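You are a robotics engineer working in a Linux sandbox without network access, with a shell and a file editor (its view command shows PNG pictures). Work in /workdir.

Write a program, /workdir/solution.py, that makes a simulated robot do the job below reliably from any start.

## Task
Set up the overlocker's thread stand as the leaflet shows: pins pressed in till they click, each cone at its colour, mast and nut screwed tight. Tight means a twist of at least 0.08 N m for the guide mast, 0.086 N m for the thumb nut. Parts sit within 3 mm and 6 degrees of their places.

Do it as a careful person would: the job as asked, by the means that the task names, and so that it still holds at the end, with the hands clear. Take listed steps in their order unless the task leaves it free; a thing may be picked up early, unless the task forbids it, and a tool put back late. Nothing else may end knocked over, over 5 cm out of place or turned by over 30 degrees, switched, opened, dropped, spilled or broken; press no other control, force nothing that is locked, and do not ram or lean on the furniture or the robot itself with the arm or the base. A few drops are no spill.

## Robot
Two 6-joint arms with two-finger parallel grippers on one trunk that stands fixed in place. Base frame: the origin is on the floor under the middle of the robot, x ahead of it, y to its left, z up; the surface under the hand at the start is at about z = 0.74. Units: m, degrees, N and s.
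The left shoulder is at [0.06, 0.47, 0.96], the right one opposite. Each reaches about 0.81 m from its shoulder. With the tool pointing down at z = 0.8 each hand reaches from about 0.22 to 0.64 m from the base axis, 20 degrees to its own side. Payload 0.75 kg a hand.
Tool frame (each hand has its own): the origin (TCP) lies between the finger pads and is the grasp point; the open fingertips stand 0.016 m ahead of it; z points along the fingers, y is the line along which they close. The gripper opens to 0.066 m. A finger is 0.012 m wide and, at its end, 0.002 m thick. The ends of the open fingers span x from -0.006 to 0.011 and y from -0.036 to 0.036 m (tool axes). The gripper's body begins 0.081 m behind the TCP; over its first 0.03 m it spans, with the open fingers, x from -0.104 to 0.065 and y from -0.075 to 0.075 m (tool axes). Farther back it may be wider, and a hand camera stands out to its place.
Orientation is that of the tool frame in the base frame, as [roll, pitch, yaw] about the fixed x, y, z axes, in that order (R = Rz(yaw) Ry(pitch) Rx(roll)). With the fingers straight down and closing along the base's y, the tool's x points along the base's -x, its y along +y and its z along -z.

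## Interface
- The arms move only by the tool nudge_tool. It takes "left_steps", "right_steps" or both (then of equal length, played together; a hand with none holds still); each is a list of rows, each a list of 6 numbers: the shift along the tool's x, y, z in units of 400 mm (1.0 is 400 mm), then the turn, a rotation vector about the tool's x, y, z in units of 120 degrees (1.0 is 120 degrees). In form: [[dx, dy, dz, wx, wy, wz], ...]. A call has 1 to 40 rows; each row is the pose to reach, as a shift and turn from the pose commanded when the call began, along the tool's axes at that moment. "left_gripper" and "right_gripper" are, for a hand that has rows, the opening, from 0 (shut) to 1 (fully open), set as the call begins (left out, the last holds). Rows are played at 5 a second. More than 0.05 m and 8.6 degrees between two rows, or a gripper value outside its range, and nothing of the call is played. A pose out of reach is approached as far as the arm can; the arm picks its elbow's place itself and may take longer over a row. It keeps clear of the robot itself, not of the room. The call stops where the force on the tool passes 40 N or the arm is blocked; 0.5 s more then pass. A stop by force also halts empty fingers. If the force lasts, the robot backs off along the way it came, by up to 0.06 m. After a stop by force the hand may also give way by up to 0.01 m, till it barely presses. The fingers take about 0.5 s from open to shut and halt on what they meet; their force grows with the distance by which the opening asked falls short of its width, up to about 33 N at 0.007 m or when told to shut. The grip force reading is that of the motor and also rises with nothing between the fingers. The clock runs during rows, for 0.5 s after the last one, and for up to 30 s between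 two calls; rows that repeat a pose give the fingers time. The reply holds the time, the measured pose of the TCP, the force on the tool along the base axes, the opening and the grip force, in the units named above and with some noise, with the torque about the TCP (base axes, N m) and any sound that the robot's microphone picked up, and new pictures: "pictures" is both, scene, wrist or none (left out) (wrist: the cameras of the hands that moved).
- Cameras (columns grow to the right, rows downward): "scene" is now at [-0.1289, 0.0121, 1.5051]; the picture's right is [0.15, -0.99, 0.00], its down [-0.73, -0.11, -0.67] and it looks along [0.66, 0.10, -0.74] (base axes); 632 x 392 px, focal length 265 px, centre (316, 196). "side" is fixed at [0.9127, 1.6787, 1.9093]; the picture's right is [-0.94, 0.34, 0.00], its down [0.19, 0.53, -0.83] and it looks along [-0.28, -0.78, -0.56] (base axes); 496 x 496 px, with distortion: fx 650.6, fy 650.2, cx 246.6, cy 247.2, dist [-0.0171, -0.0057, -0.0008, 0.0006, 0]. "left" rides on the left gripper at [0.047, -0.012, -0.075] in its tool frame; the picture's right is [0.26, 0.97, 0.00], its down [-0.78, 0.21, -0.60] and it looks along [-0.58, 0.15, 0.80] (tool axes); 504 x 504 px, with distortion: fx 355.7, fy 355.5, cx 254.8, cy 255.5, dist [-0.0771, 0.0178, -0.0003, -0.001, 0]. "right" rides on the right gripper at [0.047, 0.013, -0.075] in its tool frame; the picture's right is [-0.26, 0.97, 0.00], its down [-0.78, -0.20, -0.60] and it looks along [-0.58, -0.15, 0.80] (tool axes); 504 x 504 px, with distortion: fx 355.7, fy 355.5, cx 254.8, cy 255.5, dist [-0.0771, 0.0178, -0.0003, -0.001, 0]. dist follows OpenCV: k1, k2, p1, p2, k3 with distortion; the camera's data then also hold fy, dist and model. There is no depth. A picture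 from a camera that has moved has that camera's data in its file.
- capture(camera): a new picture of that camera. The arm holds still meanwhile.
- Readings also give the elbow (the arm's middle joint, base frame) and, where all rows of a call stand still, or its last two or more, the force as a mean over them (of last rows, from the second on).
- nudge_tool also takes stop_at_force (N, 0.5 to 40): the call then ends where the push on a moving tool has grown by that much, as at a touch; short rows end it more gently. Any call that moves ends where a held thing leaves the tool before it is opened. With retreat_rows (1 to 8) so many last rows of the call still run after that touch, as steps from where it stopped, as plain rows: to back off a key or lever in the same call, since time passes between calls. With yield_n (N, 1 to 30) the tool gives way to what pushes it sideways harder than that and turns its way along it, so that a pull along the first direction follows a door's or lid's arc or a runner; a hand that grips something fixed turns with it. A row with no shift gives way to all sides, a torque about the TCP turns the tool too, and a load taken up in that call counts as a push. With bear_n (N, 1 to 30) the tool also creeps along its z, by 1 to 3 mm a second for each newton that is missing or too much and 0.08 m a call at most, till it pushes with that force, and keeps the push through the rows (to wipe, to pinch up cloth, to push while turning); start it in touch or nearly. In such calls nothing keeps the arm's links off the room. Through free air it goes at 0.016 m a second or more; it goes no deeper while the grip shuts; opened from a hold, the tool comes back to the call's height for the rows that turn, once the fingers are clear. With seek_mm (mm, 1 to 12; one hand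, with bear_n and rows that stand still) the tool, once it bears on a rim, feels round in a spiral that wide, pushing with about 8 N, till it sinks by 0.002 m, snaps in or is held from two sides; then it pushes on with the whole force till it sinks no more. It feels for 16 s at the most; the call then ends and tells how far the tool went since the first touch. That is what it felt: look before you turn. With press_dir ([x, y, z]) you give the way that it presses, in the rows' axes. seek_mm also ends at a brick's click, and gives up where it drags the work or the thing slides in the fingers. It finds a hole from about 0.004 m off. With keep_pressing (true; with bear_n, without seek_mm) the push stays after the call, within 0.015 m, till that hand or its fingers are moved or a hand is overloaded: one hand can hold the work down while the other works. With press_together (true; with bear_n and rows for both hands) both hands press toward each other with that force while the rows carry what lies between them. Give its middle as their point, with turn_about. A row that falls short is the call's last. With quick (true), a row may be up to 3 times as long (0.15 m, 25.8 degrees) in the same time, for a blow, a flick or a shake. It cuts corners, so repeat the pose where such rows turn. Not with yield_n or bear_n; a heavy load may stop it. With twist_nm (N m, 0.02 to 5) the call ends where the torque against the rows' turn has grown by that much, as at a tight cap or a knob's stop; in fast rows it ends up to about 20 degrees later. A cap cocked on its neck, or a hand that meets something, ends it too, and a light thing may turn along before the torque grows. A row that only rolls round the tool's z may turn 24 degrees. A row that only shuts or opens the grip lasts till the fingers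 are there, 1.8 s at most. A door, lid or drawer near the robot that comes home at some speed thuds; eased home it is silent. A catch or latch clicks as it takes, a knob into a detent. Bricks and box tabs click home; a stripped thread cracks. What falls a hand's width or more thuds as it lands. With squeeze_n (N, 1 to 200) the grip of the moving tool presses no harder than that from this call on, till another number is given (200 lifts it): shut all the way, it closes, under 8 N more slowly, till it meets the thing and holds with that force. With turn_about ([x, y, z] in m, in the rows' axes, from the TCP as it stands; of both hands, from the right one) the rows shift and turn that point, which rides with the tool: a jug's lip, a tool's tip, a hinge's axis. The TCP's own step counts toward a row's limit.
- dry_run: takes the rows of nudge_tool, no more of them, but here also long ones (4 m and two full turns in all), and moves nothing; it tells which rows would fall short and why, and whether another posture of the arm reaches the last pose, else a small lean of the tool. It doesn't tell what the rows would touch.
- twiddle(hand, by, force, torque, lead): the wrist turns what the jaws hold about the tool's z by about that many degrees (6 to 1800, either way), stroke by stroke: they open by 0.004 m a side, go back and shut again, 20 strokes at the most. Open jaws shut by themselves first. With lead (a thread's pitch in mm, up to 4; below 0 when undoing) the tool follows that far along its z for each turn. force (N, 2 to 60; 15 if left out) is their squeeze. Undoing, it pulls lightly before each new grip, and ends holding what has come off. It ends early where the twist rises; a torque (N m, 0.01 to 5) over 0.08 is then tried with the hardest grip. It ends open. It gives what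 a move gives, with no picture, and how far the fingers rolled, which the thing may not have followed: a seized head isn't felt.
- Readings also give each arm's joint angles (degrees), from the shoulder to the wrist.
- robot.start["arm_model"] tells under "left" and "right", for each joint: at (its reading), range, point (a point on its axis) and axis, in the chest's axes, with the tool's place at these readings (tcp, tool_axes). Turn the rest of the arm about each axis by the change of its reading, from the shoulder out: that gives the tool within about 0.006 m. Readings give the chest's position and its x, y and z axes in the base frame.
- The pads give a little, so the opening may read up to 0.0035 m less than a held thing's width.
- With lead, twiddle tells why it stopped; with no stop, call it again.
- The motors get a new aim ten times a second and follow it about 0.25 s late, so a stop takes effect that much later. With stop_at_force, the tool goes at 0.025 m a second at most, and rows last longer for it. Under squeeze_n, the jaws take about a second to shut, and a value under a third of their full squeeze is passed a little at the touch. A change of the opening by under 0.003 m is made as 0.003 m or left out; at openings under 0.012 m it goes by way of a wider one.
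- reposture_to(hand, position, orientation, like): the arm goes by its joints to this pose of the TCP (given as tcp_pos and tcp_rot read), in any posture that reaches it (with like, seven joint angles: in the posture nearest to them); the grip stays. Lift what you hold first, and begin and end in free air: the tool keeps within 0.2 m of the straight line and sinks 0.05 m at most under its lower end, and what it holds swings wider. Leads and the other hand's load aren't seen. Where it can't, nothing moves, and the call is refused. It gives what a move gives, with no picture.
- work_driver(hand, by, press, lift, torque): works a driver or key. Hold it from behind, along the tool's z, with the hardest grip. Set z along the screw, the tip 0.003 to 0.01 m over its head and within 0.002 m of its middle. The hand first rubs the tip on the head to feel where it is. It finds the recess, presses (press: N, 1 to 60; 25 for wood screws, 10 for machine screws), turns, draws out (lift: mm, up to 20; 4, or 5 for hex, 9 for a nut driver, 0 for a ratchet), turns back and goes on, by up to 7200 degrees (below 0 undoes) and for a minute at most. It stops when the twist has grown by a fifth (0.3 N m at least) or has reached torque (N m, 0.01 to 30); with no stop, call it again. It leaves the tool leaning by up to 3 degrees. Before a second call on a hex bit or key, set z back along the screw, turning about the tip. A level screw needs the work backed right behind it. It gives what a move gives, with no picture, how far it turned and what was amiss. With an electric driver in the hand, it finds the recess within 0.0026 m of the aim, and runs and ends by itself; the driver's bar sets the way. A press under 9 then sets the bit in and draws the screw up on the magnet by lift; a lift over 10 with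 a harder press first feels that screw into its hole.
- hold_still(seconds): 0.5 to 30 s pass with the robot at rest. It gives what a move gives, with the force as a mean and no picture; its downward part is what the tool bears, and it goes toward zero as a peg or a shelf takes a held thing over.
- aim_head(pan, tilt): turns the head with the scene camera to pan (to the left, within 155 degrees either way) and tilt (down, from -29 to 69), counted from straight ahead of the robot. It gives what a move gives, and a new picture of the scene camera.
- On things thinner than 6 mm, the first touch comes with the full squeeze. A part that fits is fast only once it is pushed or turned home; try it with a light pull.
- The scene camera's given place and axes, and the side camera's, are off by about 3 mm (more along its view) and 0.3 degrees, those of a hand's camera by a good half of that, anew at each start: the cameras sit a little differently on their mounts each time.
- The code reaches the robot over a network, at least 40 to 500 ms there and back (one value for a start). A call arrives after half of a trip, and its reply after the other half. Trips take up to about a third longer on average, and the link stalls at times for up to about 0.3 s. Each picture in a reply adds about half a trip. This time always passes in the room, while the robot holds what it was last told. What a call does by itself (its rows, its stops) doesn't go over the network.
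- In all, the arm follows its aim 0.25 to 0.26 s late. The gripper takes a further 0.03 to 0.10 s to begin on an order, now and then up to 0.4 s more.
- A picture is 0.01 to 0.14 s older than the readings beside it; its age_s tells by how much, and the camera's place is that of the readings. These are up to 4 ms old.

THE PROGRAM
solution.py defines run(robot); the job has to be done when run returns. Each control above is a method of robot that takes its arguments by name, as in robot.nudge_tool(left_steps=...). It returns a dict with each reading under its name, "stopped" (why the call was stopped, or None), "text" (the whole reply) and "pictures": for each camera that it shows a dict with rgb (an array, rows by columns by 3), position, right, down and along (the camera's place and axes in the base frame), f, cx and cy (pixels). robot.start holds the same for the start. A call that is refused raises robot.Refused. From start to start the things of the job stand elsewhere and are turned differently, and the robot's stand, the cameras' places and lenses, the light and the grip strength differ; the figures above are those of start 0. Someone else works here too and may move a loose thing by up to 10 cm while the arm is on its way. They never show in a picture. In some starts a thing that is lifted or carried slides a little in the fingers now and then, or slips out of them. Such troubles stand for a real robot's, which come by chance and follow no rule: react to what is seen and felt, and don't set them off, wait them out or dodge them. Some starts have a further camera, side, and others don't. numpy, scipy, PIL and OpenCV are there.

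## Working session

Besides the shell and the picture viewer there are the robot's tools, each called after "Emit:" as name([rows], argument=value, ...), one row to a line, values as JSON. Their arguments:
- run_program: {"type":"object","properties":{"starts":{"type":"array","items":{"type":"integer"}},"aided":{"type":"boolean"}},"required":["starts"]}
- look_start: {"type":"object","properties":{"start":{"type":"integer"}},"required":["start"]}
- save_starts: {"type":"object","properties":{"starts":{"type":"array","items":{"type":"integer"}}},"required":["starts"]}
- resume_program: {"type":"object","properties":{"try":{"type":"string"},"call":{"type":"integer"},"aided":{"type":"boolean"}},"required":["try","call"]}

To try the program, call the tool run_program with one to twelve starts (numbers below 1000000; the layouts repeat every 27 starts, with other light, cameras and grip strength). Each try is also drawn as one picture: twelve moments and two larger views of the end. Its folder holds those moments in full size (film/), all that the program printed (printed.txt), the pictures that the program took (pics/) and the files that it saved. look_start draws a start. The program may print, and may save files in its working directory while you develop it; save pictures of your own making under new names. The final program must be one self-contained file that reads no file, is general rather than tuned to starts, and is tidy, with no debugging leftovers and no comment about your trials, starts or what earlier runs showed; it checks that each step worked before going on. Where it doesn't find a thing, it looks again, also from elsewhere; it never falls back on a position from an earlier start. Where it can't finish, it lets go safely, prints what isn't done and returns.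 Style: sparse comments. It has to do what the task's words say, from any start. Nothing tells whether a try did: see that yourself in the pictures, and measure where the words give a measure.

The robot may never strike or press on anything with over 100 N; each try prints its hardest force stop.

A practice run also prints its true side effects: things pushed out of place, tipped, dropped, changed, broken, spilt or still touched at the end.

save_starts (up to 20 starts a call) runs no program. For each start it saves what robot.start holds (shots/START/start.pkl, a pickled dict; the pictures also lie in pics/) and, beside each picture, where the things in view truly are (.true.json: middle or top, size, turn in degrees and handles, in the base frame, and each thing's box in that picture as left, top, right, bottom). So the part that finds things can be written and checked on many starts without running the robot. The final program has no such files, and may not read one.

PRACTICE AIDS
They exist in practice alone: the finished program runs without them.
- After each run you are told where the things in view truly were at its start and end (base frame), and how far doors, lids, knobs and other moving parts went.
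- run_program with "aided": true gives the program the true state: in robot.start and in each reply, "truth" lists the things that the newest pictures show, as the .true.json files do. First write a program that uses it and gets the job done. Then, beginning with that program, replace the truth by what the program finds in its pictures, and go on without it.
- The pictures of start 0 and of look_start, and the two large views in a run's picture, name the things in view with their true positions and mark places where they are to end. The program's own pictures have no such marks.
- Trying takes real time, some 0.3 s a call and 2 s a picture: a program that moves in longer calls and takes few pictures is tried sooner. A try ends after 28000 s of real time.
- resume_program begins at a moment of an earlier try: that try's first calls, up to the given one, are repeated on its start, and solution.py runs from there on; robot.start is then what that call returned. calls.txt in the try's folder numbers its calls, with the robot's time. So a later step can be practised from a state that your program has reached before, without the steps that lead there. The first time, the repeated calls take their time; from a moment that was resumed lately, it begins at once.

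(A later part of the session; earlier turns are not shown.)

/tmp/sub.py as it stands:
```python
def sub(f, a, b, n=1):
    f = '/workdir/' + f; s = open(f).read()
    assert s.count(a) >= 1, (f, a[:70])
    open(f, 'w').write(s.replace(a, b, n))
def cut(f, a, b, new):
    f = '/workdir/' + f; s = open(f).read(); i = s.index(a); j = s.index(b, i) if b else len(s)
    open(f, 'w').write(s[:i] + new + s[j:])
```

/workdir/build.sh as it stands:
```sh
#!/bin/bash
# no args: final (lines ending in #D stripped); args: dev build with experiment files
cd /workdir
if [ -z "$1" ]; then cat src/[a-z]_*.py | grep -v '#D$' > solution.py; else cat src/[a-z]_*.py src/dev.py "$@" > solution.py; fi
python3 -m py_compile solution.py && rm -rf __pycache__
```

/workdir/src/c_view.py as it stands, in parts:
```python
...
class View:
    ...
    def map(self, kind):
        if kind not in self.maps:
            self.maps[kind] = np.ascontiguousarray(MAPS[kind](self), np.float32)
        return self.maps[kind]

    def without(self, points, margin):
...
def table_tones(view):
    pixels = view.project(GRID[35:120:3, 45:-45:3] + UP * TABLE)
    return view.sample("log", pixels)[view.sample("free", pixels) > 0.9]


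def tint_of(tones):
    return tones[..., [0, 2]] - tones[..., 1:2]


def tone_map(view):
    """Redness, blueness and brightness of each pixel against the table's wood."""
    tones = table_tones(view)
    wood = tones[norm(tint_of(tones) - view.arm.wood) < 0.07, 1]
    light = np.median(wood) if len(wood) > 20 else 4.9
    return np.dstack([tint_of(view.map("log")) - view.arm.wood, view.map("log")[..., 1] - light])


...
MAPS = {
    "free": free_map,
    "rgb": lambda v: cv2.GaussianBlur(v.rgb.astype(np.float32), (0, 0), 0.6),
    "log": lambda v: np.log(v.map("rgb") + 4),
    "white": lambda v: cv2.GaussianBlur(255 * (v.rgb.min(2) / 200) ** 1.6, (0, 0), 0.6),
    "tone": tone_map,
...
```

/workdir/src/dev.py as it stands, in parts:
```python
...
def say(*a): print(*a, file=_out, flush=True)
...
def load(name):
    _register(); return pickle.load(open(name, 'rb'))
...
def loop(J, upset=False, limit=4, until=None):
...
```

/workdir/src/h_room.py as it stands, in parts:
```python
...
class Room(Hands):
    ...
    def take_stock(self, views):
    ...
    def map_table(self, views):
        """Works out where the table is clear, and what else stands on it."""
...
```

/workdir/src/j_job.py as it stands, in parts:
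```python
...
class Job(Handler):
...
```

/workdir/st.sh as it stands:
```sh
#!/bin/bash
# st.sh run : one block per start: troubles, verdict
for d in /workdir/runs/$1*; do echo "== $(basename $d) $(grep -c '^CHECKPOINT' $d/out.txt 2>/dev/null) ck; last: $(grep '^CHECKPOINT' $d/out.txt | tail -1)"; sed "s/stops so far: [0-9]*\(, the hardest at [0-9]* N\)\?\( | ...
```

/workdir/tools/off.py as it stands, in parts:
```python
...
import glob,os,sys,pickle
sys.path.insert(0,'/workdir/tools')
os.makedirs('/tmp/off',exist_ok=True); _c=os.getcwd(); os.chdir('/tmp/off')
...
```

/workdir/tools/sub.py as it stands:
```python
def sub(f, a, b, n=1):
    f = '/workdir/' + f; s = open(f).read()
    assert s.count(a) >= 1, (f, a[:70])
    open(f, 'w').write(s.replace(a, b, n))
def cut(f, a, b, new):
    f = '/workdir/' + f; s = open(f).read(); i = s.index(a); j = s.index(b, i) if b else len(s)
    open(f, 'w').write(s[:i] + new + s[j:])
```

Emit:
run_program(starts=[55,58,59,60,61,62,64,65,66], aided=true)

```text
start 55: the program ran to its end; ended at 2656 s after 1003 calls; force stops 0; side effects: none; picture: runs/056_start55/film.png
truly, at the start (base frame, m): stand base middle [0.428, -0.122, 0.756], turned -91.0 degrees; cone holder middle [0.574, -0.199, 0.757], turned 100.0 degrees; overlock cone middle [0.531, -0.491, 0.792], turned -144.0 degrees; cone holder middle [0.284, -0.03, 0.757], turned -166.0 degrees; overlock cone middle [0.455, -0.369, 0.792], turned -57.0 degrees; cone holder middle [0.302, -0.125, 0.757], turned 108.0 degrees; overlock cone middle [0.383, -0.548, 0.792], turned 65.0 degrees; cone holder middle [0.308, -0.402, 0.757], turned -150.0 degrees; overlock cone middle [0.62, -0.362, 0.792], turned 145.0 degrees; thread guide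 middle [0.289, 0.304, 0.746], turned 85.0 degrees; spool pin middle [0.582, 0.167, 0.791], turned -89.0 degrees; spool pin middle [0.583, 0.127, 0.791], turned -89.0 degrees; spool pin middle [0.584, 0.087, 0.791], turned -89.0 degrees; spool pin middle [0.585, 0.047, 0.791], turned -89.0 degrees; guide mast middle [0.586, -0.001, 0.858], turned -89.0 degrees; thumb nut middle [0.32, -0.251, 0.75], turned 74.0 degrees
truly, at the end (base frame, m): stand base middle [0.293, -0.051, 0.756], turned -77.0 degrees; overlock cone middle [0.252, 0.05, 0.814], turned -77.0 degrees; overlock cone middle [0.269, -0.02, 0.814], turned 35.0 degrees; cone holder middle [0.253, 0.05, 0.775], turned 129.0 degrees; overlock cone middle [0.286, -0.089, 0.814], turned 170.0 degrees; overlock cone middle [0.303, -0.16, 0.814], turned -171.0 degrees; thread guide middle [0.309, -0.048, 0.964], turned -77.0 degrees; guide mast middle [0.334, -0.042, 0.87], turned -51.0 degrees; thumb nut middle [0.334, -0.042, 0.98], turned -45.0 degrees

start 58: the program did not end by itself; ended at 55 s after 21 calls; force stops 0; side effects: none; picture: runs/056_start58/film.png
truly, at the start (base frame, m): stand base middle [0.461, 0.079, 0.756], turned -92.0 degrees; cone holder middle [0.261, 0.267, 0.757], turned -80.0 degrees; overlock cone middle [0.492, -0.275, 0.792], turned 64.0 degrees; cone holder middle [0.592, 0.192, 0.757], turned -89.0 degrees; overlock cone middle [0.313, -0.109, 0.792], turned -146.0 degrees; cone holder middle [0.24, 0.174, 0.757], turned 133.0 degrees; overlock cone middle [0.374, -0.347, 0.792], turned 134.0 degrees; cone holder middle [0.316, 0.005, 0.757], turned 166.0 degrees; overlock cone middle [0.425, -0.133, 0.792], turned -61.0 degrees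; thread guide middle [0.381, 0.402, 0.758], turned -88.0 degrees; spool pin middle [0.529, 0.451, 0.791], turned -97.0 degrees; spool pin middle [0.525, 0.412, 0.791], turned -97.0 degrees; spool pin middle [0.52, 0.372, 0.791], turned -97.0 degrees; spool pin middle [0.515, 0.332, 0.791], turned -97.0 degrees; guide mast middle [0.51, 0.285, 0.858], turned -97.0 degrees; thumb nut middle [0.365, -0.217, 0.75], turned 124.0 degrees
truly, at the end (base frame, m): stand base middle [0.461, 0.079, 0.756], turned -92.0 degrees; cone holder middle [0.261, 0.267, 0.757], turned -80.0 degrees; overlock cone middle [0.492, -0.275, 0.792], turned 64.0 degrees; cone holder middle [0.592, 0.192, 0.757], turned -89.0 degrees; overlock cone middle [0.313, -0.109, 0.792], turned -146.0 degrees; cone holder middle [0.24, 0.174, 0.757], turned 133.0 degrees; overlock cone middle [0.374, -0.347, 0.792], turned 134.0 degrees; cone holder middle [0.316, 0.005, 0.757], turned 166.0 degrees; overlock cone middle [0.425, -0.133, 0.792], turned -61.0 degrees; thread guide middle [0.381, 0.402, 0.758], turned -88.0 degrees; spool pin middle [0.529, 0.451, 0.791], turned -97.0 degrees; spool pin middle [0.525, 0.412, 0.791], turned -97.0 degrees; spool pin middle [0.52, 0.372, 0.791], turned -97.0 degrees; spool pin middle [0.515, 0.332, 0.791], turned -97.0 degrees; guide mast middle [0.51, 0.285, 0.858], turned -97.0 degrees; thumb nut middle [0.365, -0.217, 0.75], turned 124.0 degrees

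start 59: the program ran to its end; ended at 2515 s after 971 calls; force stops 0; side effects: none; picture: runs/056_start59/film.png
truly, at the start (base frame, m): stand base middle [0.388, 0.072, 0.756], turned -88.0 degrees; cone holder middle [0.268, 0.082, 0.757], turned -63.0 degrees; overlock cone middle [0.557, -0.255, 0.792], turned -1.0 degrees; cone holder middle [0.584, 0.199, 0.757], turned -125.0 degrees; overlock cone middle [0.45, -0.157, 0.792], turned -113.0 degrees; cone holder middle [0.606, 0.061, 0.757], turned 112.0 degrees; overlock cone middle [0.424, -0.323, 0.792], turned -116.0 degrees; cone holder middle [0.252, -0.219, 0.757], turned -178.0 degrees; overlock cone middle [0.584, -0.043, 0.792], turned 28.0 degrees; thread guide middle [0.308, 0.374, 0.746], turned -98.0 degrees; spool pin middle [0.528, 0.482, 0.791], turned -85.0 degrees; spool pin middle [0.532, 0.442, 0.791], turned -85.0 degrees; spool pin middle [0.536, 0.402, 0.791], turned -85.0 degrees; spool pin middle [0.54, 0.363, 0.791], turned -85.0 degrees; guide mast middle [0.544, 0.315, 0.858], turned -85.0 degrees; thumb nut middle [0.28, -0.098, 0.75], turned 85.0 degrees
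truly, at the end (base frame, m): stand base middle [0.381, 0.129, 0.756], turned -72.0 degrees; overlock cone middle [0.333, 0.226, 0.814], turned 59.0 degrees; overlock cone middle [0.354, 0.159, 0.814], turned -7.0 degrees; cone holder middle [0.332, 0.226, 0.775], turned 15.0 degrees; overlock cone middle [0.378, 0.09, 0.814], turned 16.0 degrees; cone holder middle [0.399, 0.022, 0.775], turned -45.0 degrees; overlock cone middle [0.399, 0.022, 0.814], turned 28.0 degrees; thread guide middle [0.395, 0.135, 0.964], turned -74.0 degrees; guide mast middle [0.421, 0.142, 0.87], turned -105.0 degrees; thumb nut middle [0.421, 0.142, 0.98], turned 99.0 degrees; guide rest middle [0.38, 0.405, 0.746], turned -90.0 degrees

start 60: the program ran to its end; ended at 2525 s after 1010 calls; force stops 0; side effects: none; picture: runs/056_start60/film.png
truly, at the start (base frame, m): stand base middle [0.418, -0.093, 0.756], turned -93.0 degrees; cone holder middle [0.286, 0.068, 0.757], turned 18.0 degrees; overlock cone middle [0.547, -0.411, 0.792], turned 78.0 degrees; cone holder middle [0.577, 0.029, 0.757], turned 54.0 degrees; overlock cone middle [0.484, -0.299, 0.792], turned 171.0 degrees; cone holder middle [0.299, -0.287, 0.757], turned 4.0 degrees; overlock cone middle [0.375, -0.428, 0.792], turned -81.0 degrees; cone holder middle [0.59, -0.19, 0.757], turned 14.0 degrees; overlock cone middle [0.572, -0.271, 0.792], turned 93.0 degrees; thread guide middle [0.318, 0.318, 0.752], turned 37.0 degrees; spool pin middle [0.573, 0.359, 0.791], turned -102.0 degrees; spool pin middle [0.565, 0.32, 0.791], turned -102.0 degrees; spool pin middle [0.556, 0.281, 0.791], turned -102.0 degrees; spool pin middle [0.548, 0.241, 0.791], turned -102.0 degrees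; guide mast middle [0.538, 0.195, 0.858], turned -102.0 degrees; thumb nut middle [0.249, -0.118, 0.75], turned 84.0 degrees
truly, at the end (base frame, m): stand base middle [0.344, 0.053, 0.756], turned -47.0 degrees; cone holder middle [0.308, 0.069, 0.775], turned 113.0 degrees; overlock cone middle [0.259, 0.122, 0.814], turned -150.0 degrees; cone holder middle [0.259, 0.121, 0.775], turned -40.0 degrees; overlock cone middle [0.308, 0.068, 0.814], turned -92.0 degrees; overlock cone middle [0.358, 0.016, 0.814], turned 37.0 degrees; cone holder middle [0.406, -0.037, 0.775], turned 155.0 degrees; overlock cone middle [0.407, -0.037, 0.814], turned 144.0 degrees; thread guide middle [0.355, 0.064, 0.964], turned -47.0 degrees; guide mast middle [0.375, 0.082, 0.87], turned -114.0 degrees; thumb nut middle [0.375, 0.082, 0.98], turned -42.0 degrees; guide rest middle [0.379, 0.255, 0.746], turned -90.0 degrees

start 61: the program ran to its end; ended at 2733 s after 973 calls; force stops 0; side effects: none; picture: runs/056_start61/film.png
truly, at the start (base frame, m): stand base middle [0.439, -0.045, 0.756], turned -91.0 degrees; cone holder middle [0.592, 0.091, 0.757], turned -34.0 degrees; overlock cone middle [0.518, -0.355, 0.792], turned -103.0 degrees; cone holder middle [0.556, -0.071, 0.757], turned 52.0 degrees; overlock cone middle [0.348, -0.258, 0.792], turned 42.0 degrees; cone holder middle [0.283, -0.033, 0.757], turned 71.0 degrees; overlock cone middle [0.436, -0.407, 0.792], turned -97.0 degrees; cone holder middle [0.321, -0.379, 0.757], turned -174.0 degrees; overlock cone middle [0.595, -0.187, 0.792], turned 95.0 degrees; thread guide middle [0.317, 0.351, 0.75], turned 130.0 degrees; spool pin middle [0.516, 0.366, 0.791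], turned -66.0 degrees; spool pin middle [0.533, 0.329, 0.791], turned -66.0 degrees; spool pin middle [0.549, 0.293, 0.791], turned -66.0 degrees; spool pin middle [0.565, 0.256, 0.791], turned -66.0 degrees; guide mast middle [0.585, 0.212, 0.858], turned -66.0 degrees; thumb nut middle [0.246, -0.271, 0.75], turned 147.0 degrees
truly, at the end (base frame, m): stand base middle [0.32, 0.05, 0.756], turned -65.0 degrees; cone holder middle [0.26, 0.142, 0.775], turned -135.0 degrees; overlock cone middle [0.261, 0.142, 0.814], turned -159.0 degrees; overlock cone middle [0.291, 0.075, 0.814], turned 144.0 degrees; overlock cone middle [0.32, 0.011, 0.814], turned 9.0 degrees; cone holder middle [0.352, -0.055, 0.775], turned -107.0 degrees; overlock cone middle [0.353, -0.054, 0.814], turned 16.0 degrees; thread guide middle [0.335, 0.056, 0.964], turned -62.0 degrees; guide mast middle [0.358, 0.068, 0.87], turned -117.0 degrees; thumb nut middle [0.358, 0.068, 0.98], turned 17.0 degrees; guide rest middle [0.378, 0.314, 0.746], turned -104.0 degrees

start 62: the program ran to its end; ended at 3049 s after 1123 calls; force stops 0; side effects: none; picture: runs/056_start62/film.png
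truly, at the start (base frame, m): stand base middle [0.466, -0.127, 0.756], turned -91.0 degrees; cone holder middle [0.32, -0.276, 0.757], turned -33.0 degrees; overlock cone middle [0.664, -0.453, 0.792], turned -147.0 degrees; cone holder middle [0.336, -0.108, 0.757], turned -7.0 degrees; overlock cone middle [0.414, -0.373, 0.792], turned -174.0 degrees; cone holder middle [0.624, -0.09, 0.757], turned 25.0 degrees; overlock cone middle [0.457, -0.528, 0.792], turned 124.0 degrees; cone holder middle [0.621, -0.26, 0.757], turned 147.0 degrees; overlock cone middle [0.546, -0.405, 0.792], turned -118.0 degrees; thread guide middle [0.451, 0.268, 0.752], turned -76.0 degrees; spool pin middle [0.623, 0.291, 0.791], turned -90.0 degrees; spool pin middle [0.623, 0.251, 0.791], turned -90.0 degrees; spool pin middle [0.623, 0.211, 0.791], turned -90.0 degrees; spool pin middle [0.623, 0.171, 0.791], turned -90.0 degrees; guide mast middle [0.624, 0.123, 0.858], turned -90.0 degrees; thumb nut middle [0.339, -0.404, 0.75], turned -140.0 degrees
truly, at the end (base frame, m): stand base middle [0.373, 0.093, 0.756], turned -63.0 degrees; cone holder middle [0.343, 0.117, 0.775], turned -168.0 degrees; overlock cone middle [0.309, 0.181, 0.814], turned -137.0 degrees; overlock cone middle [0.343, 0.117, 0.814], turned 123.0 degrees; overlock cone middle [0.376, 0.053, 0.814], turned 74.0 degrees; cone holder middle [0.31, 0.181, 0.775], turned -115.0 degrees; overlock cone middle [0.409, -0.01, 0.814], turned -83.0 degrees; thread guide middle [0.387, 0.1, 0.964], turned -63.0 degrees; guide mast middle [0.411, 0.112, 0.87], turned -92.0 degrees; thumb nut middle [0.41, 0.112, 0.98], turned 106.0 degrees

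start 64: the program ran to its end; ended at 2462 s after 916 calls; force stops 0; side effects: none; picture: runs/056_start64/film.png
truly, at the start (base frame, m): stand base middle [0.541, -0.009, 0.756], turned 68.0 degrees; cone holder middle [0.33, 0.243, 0.757], turned -134.0 degrees; overlock cone middle [0.688, -0.324, 0.792], turned 54.0 degrees; cone holder middle [0.371, 0.137, 0.757], turned 94.0 degrees; overlock cone middle [0.428, -0.237, 0.792], turned -50.0 degrees; cone holder middle [0.348, -0.002, 0.757], turned -115.0 degrees; overlock cone middle [0.512, -0.342, 0.792], turned -32.0 degrees; cone holder middle [0.354, -0.128, 0.757], turned 49.0 degrees; overlock cone middle [0.555, -0.24, 0.792], turned 149.0 degrees; thread guide middle [0.413, 0.486, 0.748], turned -43.0 degrees; spool pin middle [0.65, 0.449, 0.791], turned -109.0 degrees; spool pin middle [0.637, 0.411, 0.791], turned -109.0 degrees; spool pin middle [0.624, 0.373, 0.791], turned -109.0 degrees; spool pin middle [0.611, 0.336, 0.791], turned -109.0 degrees; guide mast middle [0.595, 0.29, 0.858], turned -109.0 degrees; thumb nut middle [0.342, -0.211, 0.75], turned -140.0 degrees
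truly, at the end (base frame, m): stand base middle [0.442, 0.088, 0.756], turned 45.0 degrees; overlock cone middle [0.378, 0.001, 0.814], turned 100.0 degrees; overlock cone middle [0.429, 0.053, 0.814], turned 92.0 degrees; overlock cone middle [0.479, 0.102, 0.814], turned -70.0 degrees; overlock cone middle [0.53, 0.153, 0.814], turned -174.0 degrees; thread guide middle [0.43, 0.099, 0.964], turned 44.0 degrees; guide mast middle [0.412, 0.118, 0.87], turned -126.0 degrees; thumb nut middle [0.412, 0.118, 0.98], turned 101.0 degrees; guide rest middle [0.475, 0.401, 0.746], turned -89.0 degrees

start 65: the program ran to its end; ended at 2802 s after 1071 calls; force stops 0; side effects: none; picture: runs/056_start65/film.png
truly, at the start (base frame, m): stand base middle [0.487, -0.054, 0.756], turned -59.0 degrees; cone holder middle [0.282, 0.112, 0.757], turned 36.0 degrees; overlock cone middle [0.487, -0.335, 0.792], turned 128.0 degrees; cone holder middle [0.27, -0.013, 0.757], turned 134.0 degrees; overlock cone middle [0.4, -0.3, 0.792], turned -90.0 degrees; cone holder middle [0.305, -0.124, 0.757], turned -30.0 degrees; overlock cone middle [0.386, -0.476, 0.792], turned -63.0 degrees; cone holder middle [0.288, -0.228, 0.757], turned -60.0 degrees; overlock cone middle [0.616, -0.339, 0.792], turned -73.0 degrees; thread guide middle [0.275, 0.305, 0.746], turned -92.0 degrees; spool pin middle [0.576, 0.347, 0.791], turned -113.0 degrees; spool pin middle [0.561, 0.31, 0.791], turned -113.0 degrees; spool pin middle [0.545, 0.273, 0.791], turned -113.0 degrees; spool pin middle [0.529, 0.236, 0.791], turned -113.0 degrees; guide mast middle [0.51, 0.192, 0.858], turned -113.0 degrees; thumb nut middle [0.39, -0.382, 0.75], turned 155.0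 degrees
truly, at the end (base frame, m): stand base middle [0.362, 0.05, 0.756], turned -29.0 degrees; overlock cone middle [0.26, 0.089, 0.814], turned 106.0 degrees; overlock cone middle [0.323, 0.054, 0.814], turned 54.0 degrees; overlock cone middle [0.386, 0.019, 0.814], turned -148.0 degrees; overlock cone middle [0.448, -0.016, 0.814], turned 9.0 degrees; thread guide middle [0.369, 0.063, 0.964], turned -29.0 degrees; guide mast middle [0.382, 0.087, 0.87], turned -130.0 degrees; thumb nut middle [0.382, 0.087, 0.98], turned 7.0 degrees; guide rest middle [0.379, 0.255, 0.746], turned -90.0 degrees

start 66: the program ran to its end; ended at 2898 s after 1046 calls; force stops 0; side effects: none; picture: runs/056_start66/film.png
truly, at the start (base frame, m): stand base middle [0.457, 0.004, 0.756], turned -88.0 degrees; cone holder middle [0.597, -0.088, 0.757], turned 97.0 degrees; overlock cone middle [0.634, -0.341, 0.792], turned 76.0 degrees; cone holder middle [0.31, -0.025, 0.757], turned -128.0 degrees; overlock cone middle [0.434, -0.208, 0.792], turned -113.0 degrees; cone holder middle [0.339, -0.185, 0.757], turned -101.0 degrees; overlock cone middle [0.443, -0.367, 0.792], turned -41.0 degrees; cone holder middle [0.336, 0.169, 0.757], turned 98.0 degrees; overlock cone middle [0.581, -0.205, 0.792], turned 162.0 degrees; thread guide middle [0.394, 0.371, 0.75], turned 141.0 degrees; spool pin middle [0.635, 0.385, 0.791], turned -106.0 degrees; spool pin middle [0.624, 0.346, 0.791], turned -106.0 degrees; spool pin middle [0.613, 0.308, 0.791], turned -106.0 degrees; spool pin middle [0.602, 0.269, 0.791], turned -106.0 degrees; guide mast middle [0.589, 0.223, 0.858], turned -106.0 degrees; thumb nut middle [0.386, -0.282, 0.75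], turned -45.0 degrees
truly, at the end (base frame, m): stand base middle [0.364, 0.089, 0.756], turned -65.0 degrees; overlock cone middle [0.304, 0.181, 0.814], turned 168.0 degrees; overlock cone middle [0.335, 0.115, 0.814], turned -108.0 degrees; overlock cone middle [0.364, 0.049, 0.814], turned 102.0 degrees; overlock cone middle [0.396, -0.014, 0.814], turned -144.0 degrees; thread guide middle [0.378, 0.096, 0.964], turned -66.0 degrees; guide mast middle [0.402, 0.106, 0.87], turned -145.0 degrees; thumb nut middle [0.402, 0.106, 0.98], turned 95.0 degrees; guide rest middle [0.46, 0.332, 0.746], turned -95.0 degrees
```

```bash
cd /workdir; ls -la runs/056_start58 | head -30; cat runs/056_start58/printed.txt | tail -20; cat runs/056_start58/out.txt | cut -c1-200; tail -5 runs/056_start58/calls.txt | cut -c1-200; free -m; ./st.sh 056 200
```

```text
total 1516
drwxr-xr-x   4 agent agent    4096 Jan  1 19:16 .
drwxr-xr-x 137 agent agent    4096 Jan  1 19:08 ..
-rw-r--r--   1 agent agent     431 Jan  1  1970 calls.txt
drwxr-xr-x   2 agent agent    4096 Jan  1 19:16 film
-rw-r--r--   1 agent agent 1400840 Jan  1  1970 film.png
-rw-r--r--   1 agent agent     188 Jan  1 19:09 out.txt
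drwxr-xr-x   2 agent agent    4096 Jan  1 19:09 pics
-rw-r--r--   1 agent agent       0 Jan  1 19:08 printed.txt
-rw-r--r--   1 agent agent  122414 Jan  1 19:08 solution.py
STEP find the parts
sight lrlrllr (array([457.85,  78.64, 740.  ]), np.float64(-92.09025822052733))
sight lrlrllrlrlrlrlr (array([457.57,  78.76, 740.  ]), np.float64(-91.96970750749978))
17 41.1 s nudge_tool
18 48.1 s nudge_tool
19 48.9 s nudge_tool
20 54.1 s nudge_tool
21 54.9 s nudge_tool
               total        used        free      shared  buff/cache   available
Mem:            3984         349        3037          13         834        3635
Swap:              0           0           0
== 056_start55 22 ck; last: CHECKPOINT check 998 2649.7
TROUBLE bring the base into reach : the nut is not where it was @ shift_base/set_aside/pick/grasp 67
DONE 2649.7
JUDGE h0,0,0/0 h0,-0,0/0 h1,-0,0/0 h0,1,0/0 m0,-0,0/0 c0,-1,-0/0 c0,-0,-0/0 c-1,1,-0/0 c0,1,-0/0 p1,-0,0/0 p0,-0,0/0 p0,0,0/0 p0,0,0/0 g1,1,-0/0y0 n0,-0,-0/0
== 056_start58 0 ck; last: 
== 056_start59 22 ck; last: CHECKPOINT check 966 2509.2
TROUBLE bring the base into reach : the base is not where it was @ shift_base/drag 25
DONE 2509.2
JUDGE h-0,0,0/0 h-1,-0,0/0 h1,-1,0/0 h-1,0,0/0 m-0,0,0/0 c1,0,-0/0 c-1,-0,-0/0 c0,1,-0/0 c-1,0,-0/0 p-0,-0,1/0 p0,-1,1/0 p-0,0,0/0 p-1,0,0/0 g-1,0,-0/0y-2 n-0,0,-0/0
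== 056_start60 21 ck; last: CHECKPOINT check 1003 2517.0
DONE 2517.0
JUDGE h-0,1,0/0 h0,0,0/0 h1,1,0/0 h0,-0,0/0 m-0,0,0/0 c-0,1,-0/0 c0,-0,-0/0 c1,1,-0/0 c1,1,-0/0 p-0,0,0/0 p0,-0,0/0 p0,0,0/0 p-0,1,0/0 g-1,1,-0/0y0 n-0,0,-0/0
== 056_start61 22 ck; last: CHECKPOINT check 966 2721.7
    HEARD 654 stopped in row 4 (right hand): the held thing left the tool
TROUBLE put cone 4 of 4 in its place : the blue cone has slipped out of the fingers @ mount/thread/bring/move/follow/play/<genexpr>/send 655
DONE 2721.7
JUDGE h-1,1,0/0 h0,1,0/0 h1,0,0/0 h1,1,0/0 m-0,0,0/0 c-0,1,-0/0 c1,0,-0/0 c-1,-0,-0/0 c0,2,-0/0 p0,0,0/0 p-0,0,0/0 p0,1,0/0 p-0,1,0/0 g1,1,-0/0y3 n-0,0,-0/0
== 056_start62 22 ck; last: CHECKPOINT check 1116 3039.0
TROUBLE bring the base into reach : the base is not where it was @ shift_base/drag 65
DONE 3039.0
JUDGE h1,0,0/0 h1,1,0/0 h1,-0,0/0 h1,-0,0/0 m0,0,0/0 c1,-1,-0/0 c1,0,-0/0 c1,1,-0/0 c0,1,-0/0 p1,1,0/0 p1,1,0/0 p1,-1,0/0 p1,-1,0/0 g0,1,-0/0y0 n-0,-0,-0/0
== 056_start64 21 ck; last: CHECKPOINT check 909 2452.1
DONE 2452.1
JUDGE h0,-0,0/0 h-0,-0,0/0 h1,-1,0/0 h0,1,0/0 m0,0,0/0 c1,-0,-0/0 c2,0,-0/0 c0,-0,-0/0 c0,-0,-0/0 p1,-1,0/0 p0,1,0/0 p-0,-0,0/0 p1,0,0/0 g-1,1,-0/0y-1 n0,0,-0/0
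== 056_start65 23 ck; last: CHECKPOINT check 1064 2792.7
TROUBLE bring the base into reach : the base is not where it was @ shift_base/drag 103
    HEARD 826 stopped in row 7 (left hand): the held thing left the tool
TROUBLE put guide 1 of 1 in its place : the guide has slipped out of the fingers @ mount/fetch/pick/line/follow/play/<genexpr>/send 827
DONE 2792.7
JUDGE h0,-0,0/0 h0,1,0/0 h-0,1,0/0 h-0,-1,0/0 m-0,0,0/0 c-0,1,-0/0 c-0,1,-0/0 c0,1,-0/0 c-1,-0,-0/0 p-0,-1,0/0 p-1,0,0/0 p-1,0,0/0 p-0,1,0/0 g-0,-0,-0/0y0 n-0,0,-0/0
== 056_start66 24 ck; last: CHECKPOINT check 1039 2888.2
TROUBLE bring the base into reach : the holder is not where it was @ shift_base/set_aside/pick/grasp 45
TROUBLE put holder 2 of 4 in its place : the holder has swung in the fingers @ mount/thread 478
TROUBLE put cone 1 of 4 in its place : the yellow cone is not where it was @ mount/fetch/pick/grasp 642
DONE 2888.2
JUDGE h1,0,0/0 h-1,1,0/0 h1,1,0/0 h0,1,0/0 m1,-0,0/0 c-1,1,-0/0 c0,1,-0/0 c0,-1,-0/0 c-1,1,-0/0 p0,0,0/0 p1,0,0/0 p0,-0,0/0 p0,1,0/0 g-0,1,-0/0y-1 n1,-0,-0/0
```

```bash
cd /workdir && ls -la --time-style=full-iso runs/056_start58/pics | tail -6; ls -la --time-style=full-iso runs/056_start58/ runs/056_start55/ck_*.pkl runs/056_start59/ck_look.pkl| cut -c24-; dmesg 2>/dev/null | tail -5; cat > tools/j3.py <<'E'
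import faulthandler
def main(robot):
    faulthandler.dump_traceback_later(100, repeat=True, file=open('fault.txt', 'w')); faulthandler.enable(file=open('crash.txt', 'w'))
    J = Job(robot); t = time.time()
    loop(J, until=lambda w: 'find' not in w); say(time.time() - t)
E
./build.sh tools/j3.py
```

```text
-rw-r--r-- 1 agent agent    280 1970-01-01 00:00:00.000000000 +0000 026_right.json
-rw-r--r-- 1 agent agent 436705 1970-01-01 00:00:00.000000000 +0000 026_right.png
-rw-r--r-- 1 agent agent    279 1970-01-01 00:00:00.000000000 +0000 029_left.json
-rw-r--r-- 1 agent agent 307312 1970-01-01 00:00:00.000000000 +0000 029_left.png
-rw-r--r-- 1 agent agent    282 1970-01-01 00:00:00.000000000 +0000 029_right.json
-rw-r--r-- 1 agent agent 409229 1970-01-01 00:00:00.000000000 +0000 029_right.png
t 77887 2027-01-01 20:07:39.839238469 +0000 runs/056_start55/ck_check.pkl
t 77490 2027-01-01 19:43:30.344052840 +0000 runs/056_start55/ck_cone1.pkl
t 77666 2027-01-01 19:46:04.295564145 +0000 runs/056_start55/ck_cone2.pkl
t 77836 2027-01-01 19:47:53.820882224 +0000 runs/056_start55/ck_cone3.pkl
t 78006 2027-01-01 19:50:43.366866882 +0000 runs/056_start55/ck_cone4.pkl
t 78190 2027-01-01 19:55:00.769835501 +0000 runs/056_start55/ck_guide1.pkl
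t 76806 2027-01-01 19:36:22.430542513 +0000 runs/056_start55/ck_holder1.pkl
t 76984 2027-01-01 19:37:46.037238413 +0000 runs/056_start55/ck_holder2.pkl
t 77145 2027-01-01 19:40:01.724736094 +0000 runs/056_start55/ck_holder3.pkl
t 77323 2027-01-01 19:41:55.163926822 +0000 runs/056_start55/ck_holder4.pkl
t 74750 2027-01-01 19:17:24.475336625 +0000 runs/056_start55/ck_look.pkl
t 75616 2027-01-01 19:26:00.313264860 +0000 runs/056_start55/ck_mast1.pkl
t 75290 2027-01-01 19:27:44.509180217 +0000 runs/056_start55/ck_mastT.pkl
t 78349 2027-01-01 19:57:42.326654385 +0000 runs/056_start55/ck_nut1.pkl
t 77873 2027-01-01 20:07:36.665726930 +0000 runs/056_start55/ck_nutT.pkl
t 75953 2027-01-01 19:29:21.017353035 +0000 runs/056_start55/ck_pin1.pkl
t 76126 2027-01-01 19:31:07.953136811 +0000 runs/056_start55/ck_pin2.pkl
t 76122 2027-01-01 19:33:07.816032424 +0000 runs/056_start55/ck_pin3.pkl
t 76472 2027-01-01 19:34:41.200441108 +0000 runs/056_start55/ck_pin4.pkl
t 75267 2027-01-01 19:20:57.490213675 +0000 runs/056_start55/ck_rec93.pkl
t 77873 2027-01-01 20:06:03.678260730 +0000 runs/056_start55/ck_set.pkl
t 75260 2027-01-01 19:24:17.157426878 +0000 runs/056_start55/ck_shift.pkl
t 74834 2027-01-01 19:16:52.381720172 +0000 runs/056_start59/ck_look.pkl



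ent    4096 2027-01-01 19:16:36.705719511 +0000 .
ent    4096 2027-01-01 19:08:51.073699871 +0000 ..
ent     431 1970-01-01 00:00:00.000000000 +0000 calls.txt
ent    4096 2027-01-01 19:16:36.629719508 +0000 film
ent 1400840 1970-01-01 00:00:00.000000000 +0000 film.png
ent     188 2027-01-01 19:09:31.145701562 +0000 out.txt
ent    4096 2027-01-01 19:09:20.942343095 +0000 pics
ent       0 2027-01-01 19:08:21.329698617 +0000 printed.txt
ent  122414 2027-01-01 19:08:20.963160635 +0000 solution.py
```

Emit:
run_program(starts=[58], aided=true)

```text
start 58: the program ran to its end; ended at 55 s after 21 calls; force stops 0; side effects: none; picture: runs/057_start58/film.png
truly, at the start (base frame, m): stand base middle [0.461, 0.079, 0.756], turned -92.0 degrees; cone holder middle [0.261, 0.267, 0.757], turned -80.0 degrees; overlock cone middle [0.492, -0.275, 0.792], turned 64.0 degrees; cone holder middle [0.592, 0.192, 0.757], turned -89.0 degrees; overlock cone middle [0.313, -0.109, 0.792], turned -146.0 degrees; cone holder middle [0.24, 0.174, 0.757], turned 133.0 degrees; overlock cone middle [0.374, -0.347, 0.792], turned 134.0 degrees; cone holder middle [0.316, 0.005, 0.757], turned 166.0 degrees; overlock cone middle [0.425, -0.133, 0.792], turned -61.0 degrees; thread guide middle [0.381, 0.402, 0.758], turned -88.0 degrees; spool pin middle [0.529, 0.451, 0.791], turned -97.0 degrees; spool pin middle [0.525, 0.412, 0.791], turned -97.0 degrees; spool pin middle [0.52, 0.372, 0.791], turned -97.0 degrees; spool pin middle [0.515, 0.332, 0.791], turned -97.0 degrees; guide mast middle [0.51, 0.285, 0.858], turned -97.0 degrees; thumb nut middle [0.365, -0.217, 0.75], turned 124.0 degrees
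truly, at the end (base frame, m): stand base middle [0.461, 0.079, 0.756], turned -92.0 degrees; cone holder middle [0.261, 0.267, 0.757], turned -80.0 degrees; overlock cone middle [0.492, -0.275, 0.792], turned 64.0 degrees; cone holder middle [0.592, 0.192, 0.757], turned -89.0 degrees; overlock cone middle [0.313, -0.109, 0.792], turned -146.0 degrees; cone holder middle [0.24, 0.174, 0.757], turned 133.0 degrees; overlock cone middle [0.374, -0.347, 0.792], turned 134.0 degrees; cone holder middle [0.316, 0.005, 0.757], turned 166.0 degrees; overlock cone middle [0.425, -0.133, 0.792], turned -61.0 degrees; thread guide middle [0.381, 0.402, 0.758], turned -88.0 degrees; spool pin middle [0.529, 0.451, 0.791], turned -97.0 degrees; spool pin middle [0.525, 0.412, 0.791], turned -97.0 degrees; spool pin middle [0.52, 0.372, 0.791], turned -97.0 degrees; spool pin middle [0.515, 0.332, 0.791], turned -97.0 degrees; guide mast middle [0.51, 0.285, 0.858], turned -97.0 degrees; thumb nut middle [0.365, -0.217, 0.75], turned 124.0 degrees
```

```bash
cd /workdir && cat runs/057_start58/out.txt | cut -c1-200; cat runs/057_start58/fault.txt runs/057_start58/crash.txt; cat runs/056_start55/out.txt | head -8 | cut -c1-150; head -12 runs/056_start55/calls.txt; ls -la --time-style=full-iso runs/056_start55/pics | head -3;  ls -la --time-style=full-iso runs/05[0-6]*/ck_look.pkl runs/05[0-6]*/solution.py | cut -c30- | sort -k5 | awk '{print $3,$5}' | cut -c1-8,19- | paste - - | tail -22; nproc; ps aux --sort=-%mem | head -5 | cut -c1-150
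```

```text
STEP find the parts
sight lrlrllr (array([458.06,  78.75, 740.  ]), np.float64(-91.98782042020324))
sight lrlrllrlrlrlrlr (array([457.55,  78.21, 740.  ]), np.float64(-92.03087069189938))
stock [('mast', [507.0, 283.0, 746.0], 0), ('pin', [518.0, 370.0, 746.0], 1), ('pin', [528.0, 450.0, 746.0], 1), ('pin', [523.0, 410.0, 746.0], 0), ('pin', [514.0, 330.0, 746.0], 0), ('holder', [590.0
CHECKPOINT look 21 54.5
47.513561487197876
STEP find the parts
sight lrlrrr (array([ 434.59, -117.92,  740.  ]), np.float64(-90.53886957096361))
sight lrlrrrlrllrlr (array([ 433.59, -117.42,  740.  ]), np.float64(-90.43662202034763))
stock [('mast', [590.0, 4.0, 746.0], 0), ('pin', [585.0, 172.0, 746.0], 0), ('pin', [588.0, 53.0, 746.0], 1), ('pin', [586.0, 92.0, 746.0], 1), ('pin'
CHECKPOINT look 21 55.3
STEP bring the base into reach
shift 79.2 15.8 ['holder', 'holder', 'nut'] 55.3
aside holder 1.9 left [0.27 0.12 0.74]
1 2.9 s reposture_to
2 5.5 s reposture_to
3 6.3 s nudge_tool
4 8.2 s nudge_tool
5 9.1 s nudge_tool
6 12.9 s nudge_tool
7 13.7 s nudge_tool
8 17.0 s nudge_tool
9 17.9 s nudge_tool
10 20.9 s nudge_tool
11 21.7 s nudge_tool
12 25.2 s nudge_tool
total 63176
drwxr-xr-x 2 agent agent  16384 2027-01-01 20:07:43.613848868 +0000 .
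drwxr-xr-x 4 agent agent   4096 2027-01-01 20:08:35.173851043 +0000 ..
17:48:37 runs/052_start26/solution.py	17:48:37 runs/052_start29/solution.py
17:48:50 runs/052_start30/solution.py	17:48:38 runs/052_start36/solution.py
17:49:00 runs/052_start40/solution.py	17:49:30 runs/053_start29/solution.py
17:52:46 runs/054_start17/ck_look.pkl	17:51:04 runs/054_start17/solution.py
17:52:06 runs/054_start19/ck_look.pkl	17:50:39 runs/054_start19/solution.py
17:52:34 runs/054_start23/ck_look.pkl	17:50:53 runs/054_start23/solution.py
17:52:38 runs/054_start24/ck_look.pkl	17:50:52 runs/054_start24/solution.py
17:52:13 runs/054_start26/ck_look.pkl	17:50:39 runs/054_start26/solution.py
17:52:15 runs/054_start29/ck_look.pkl	17:50:38 runs/054_start29/solution.py
17:52:37 runs/054_start30/ck_look.pkl	17:50:52 runs/054_start30/solution.py
17:52:40 runs/054_start36/ck_look.pkl	17:50:52 runs/054_start36/solution.py
17:51:57 runs/054_start40/ck_look.pkl	17:50:38 runs/054_start40/solution.py
18:52:13 runs/055_start54/ck_look.pkl	18:51:19 runs/055_start54/solution.py
19:17:24 runs/056_start55/ck_look.pkl	19:08:51 runs/056_start55/solution.py
19:08:20 runs/056_start58/solution.py	19:16:52 runs/056_start59/ck_look.pkl
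19:08:20 runs/056_start59/solution.py	19:17:11 runs/056_start60/ck_look.pkl
19:08:38 runs/056_start60/solution.py	19:17:20 runs/056_start61/ck_look.pkl
19:08:38 runs/056_start61/solution.py	19:16:39 runs/056_start62/ck_look.pkl
19:08:20 runs/056_start62/solution.py	19:16:44 runs/056_start64/ck_look.pkl
19:08:21 runs/056_start64/solution.py	19:17:12 runs/056_start65/ck_look.pkl
19:08:37 runs/056_start65/solution.py	19:17:13 runs/056_start66/ck_look.pkl
19:08:35 runs/056_start66/solution.py	
2
USER       PID %CPU %MEM    VSZ   RSS TTY      STAT START   TIME COMMAND
root         1  1.3  0.3  66532 14136 ?        S<Ll 16:43   2:52 /process_api --firecracker-init --addr 0.0.0.0:2024 --max-ws-buffer-size 32768 --bloc
agent    12032  0.0  0.1   7112  4224 ?        R    20:16   0:00 ps aux --sort=-%mem
agent    12034  0.0  0.0   7696  3396 ?        S    20:16   0:00 cut -c1-150
```

```bash
cd /workdir && ls runs/056_*/round*.pkl | head -3; cat > /tmp/mem.py <<'E'
import sys,resource; sys.path.insert(0,'/workdir/tools')
from off import *
def rss(): return resource.getrusage(resource.RUSAGE_SELF).ru_maxrss//1024
print('import',rss())
J,views=load(sorted(glob.glob('/workdir/runs/056_start66/round*.pkl'))[0])
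print(len(views),'views',rss()); t=time.time()
J.take_stock(views); print('stock',rss(),round(time.time()-t,1)); J.map_table(views); print('map',rss(),round(time.time()-t,1))
print({k:v.nbytes>>10 for k,v in views[0].maps.items()})
E
python3 /tmp/mem.py | cut -c1-420
cat > /tmp/ed.py <<'E'
import sys; sys.path.insert(0,'/workdir/tools')
from sub import *
sub('src/c_view.py','''        if kind not in self.maps:
            self.maps[kind] = np.ascontiguousarray(MAPS[kind](self), np.float32)
        return self.maps[kind]
''','''        image = self.maps[kind] if kind in self.maps else np.ascontiguousarray(MAPS[kind](self), np.float32)
        if kind in ("free", "rgb", "white", "tone", "grain"):
            self.maps[kind] = image
        return image
''')
sub('src/c_view.py','''    tones = table_tones(view)
    wood =''','''    tones, log = table_tones(view), view.map("log")
    wood =''')
sub('src/c_view.py','tint_of(view.map("log")) - view.arm.wood, view.map("log")[..., 1] - light','tint_of(log) - view.arm.wood, log[..., 1] - light')
E
python3 /tmp/ed.py; python3 /tmp/mem.py | cut -c1-420
```

```text
runs/056_start55/round89.pkl
runs/056_start55/round93.pkl
runs/056_start59/round46.pkl
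import 82
14 views 92
stock [('holder', [488.0, 125.0, 740.0], 0), ('holder', [590.0, -95.0, 740.0], 0), ('holder', [329.0, -190.0, 741.0], 0), ('yellow cone', [623.0, -348.0, 741.0], 0), ('green cone', [424.0, -213.0, 741.0], 0), ('red cone', [432.0, -372.0, 741.0], 0), ('blue cone', [571.0, -212.0, 741.0], 0), ('guide', [374.0, 346.0, 741.0], 7), ('nut', [376.0, -287.0, 741.0], 0)]
stock 395 3.6
map 405 4.0
{'free': 992, 'rgb': 2976, 'log': 2976, 'tone': 2976, 'holder': 992, 'grain': 1984, 'yellow': 992, 'green': 992, 'red': 992, 'blue': 992, 'plastic': 992, 'white': 992, 'nut': 992, 'wood': 992, 'busy': 992}
import 82
14 views 92
stock [('holder', [488.0, 125.0, 740.0], 0), ('holder', [590.0, -95.0, 740.0], 0), ('holder', [329.0, -190.0, 741.0], 0), ('yellow cone', [623.0, -348.0, 741.0], 0), ('green cone', [424.0, -213.0, 741.0], 0), ('red cone', [432.0, -372.0, 741.0], 0), ('blue cone', [571.0, -212.0, 741.0], 0), ('guide', [374.0, 346.0, 741.0], 7), ('nut', [376.0, -287.0, 741.0], 0)]
stock 273 3.3
map 273 3.7
{'free': 992, 'rgb': 2976, 'tone': 2976, 'grain': 1984, 'white': 992}
```

```bash
cd /workdir && grep -n -B9 -A3 "TROUBLE put" runs/056_start66/out.txt | grep -v "creep\|kept" | cut -c1-210; grep "^stock" runs/056_start66/out.txt | grep -o "'yellow cone', [^)]*"; python3 tools/tries.py '056*' pin mast holder cone guide nut 2>&1 | tail -8
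```

```text
440-  try [0.13 0.3  1.36] [ 1.5 -2.5  4.2]
441-    anchor left 38 0.93 [-0.15  0.07  0.13]
442-    anchor right 50 1.0 [-1.18  0.53  0.61]
443-  held? 50 0.42
444-  held 74 0.62 [-6.44 -0.9   0.74] [-3.84 21.01  0.25] T:0.4,-0.6,z-0.7,tilt21/21.0
446:TROUBLE put holder 2 of 4 in its place : the holder has swung in the fingers @ mount/thread 478
447-RECOVER
448-put away holder 2.8 [0.49 0.12 0.74]
449-  held 46 0.85 [-0.29 -0.51 -0.53] [-0.36  0.22 -0.01] T:0.3,-0.6,z0.0,tilt1/1.2
--
617-    anchor right 51 0.98 [ 0.09 -0.08 -0.11]
618-  sits holder 76 0.92 [ 0.37 -0.49 -0.05] [-0.26  0.34  0.  ] T:0.7,-0.7,z0.1,tilt0/0.4
620-  left holder T:1.1,-1.1,z0.0,tilt0/0.0
621-CHECKPOINT holder4 639 1799.0
622-STEP put cone 1 of 4 in its place
623-fetch cone 0 [3.1] 1799.0
624-pick yellow cone right tilt 45 (46, np.float64(0.44), array([0.44, 2.88, 0.33]), 'T:-0.2,-3.5,z-1.6,tilt0/0.1') 0.9999997
626:TROUBLE put cone 1 of 4 in its place : the yellow cone is not where it was @ mount/fetch/pick/grasp 642
627-RECOVER
628-  base found 672 0.99 [-0.23  0.13  0.01]
629-  sits yellow cone 144 0.31 [-0.    0.98 -7.79] [-2.97  1.39  0.01] T:124.8,-393.2,z-14.1,tilt0/3.3
'yellow cone', [624.0, -348.0, 741.0], 0
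'yellow cone', [624.0, -348.0, 740.0], 0
'yellow cone', [623.0, -348.0, 741.0], 0
'yellow cone', [623.0, -348.0, 741.0], 0
start65 1 [ 0.    0.08 -1.6 ] [-0.7 -0.1 -0. ] [-0.07  0.27 -3.69] 14
start65 0 [-0.08 -0.16 -1.04] [-0.8 -0.  -0.2] [0.08 0.16 1.04] 18
start65 1 [-0.16  0.17 -1.3 ] [-0.4 -0.3 -0.1] [ 0.17  0.15 -3.69] 17
start65 0 [ 0.03  0.29 -1.18] [-0.1  0.7 -0.5] [ 0.13  0.14 -3.58] 15
start66 0 [ 0.04 -0.05 -0.91] [ 0.7 -0.5 -0.2] [ 0.01  0.03 -6.11] 19
start66 0 [ 0.08 -0.28 -1.01] [ 0.6  0.  -0.2] [-0.1  -0.15 -3.51] 18
start66 0 [ 0.04  0.1  -1.27] [ 0.2 -0.9  0.3] [ 0.65 -0.08 -3.58] 18
start66 0 [ 0.07 -0.29 -0.95] [-0.3 -1.  -0.8] [ 0.32 -0.32 -3.51] 24
```

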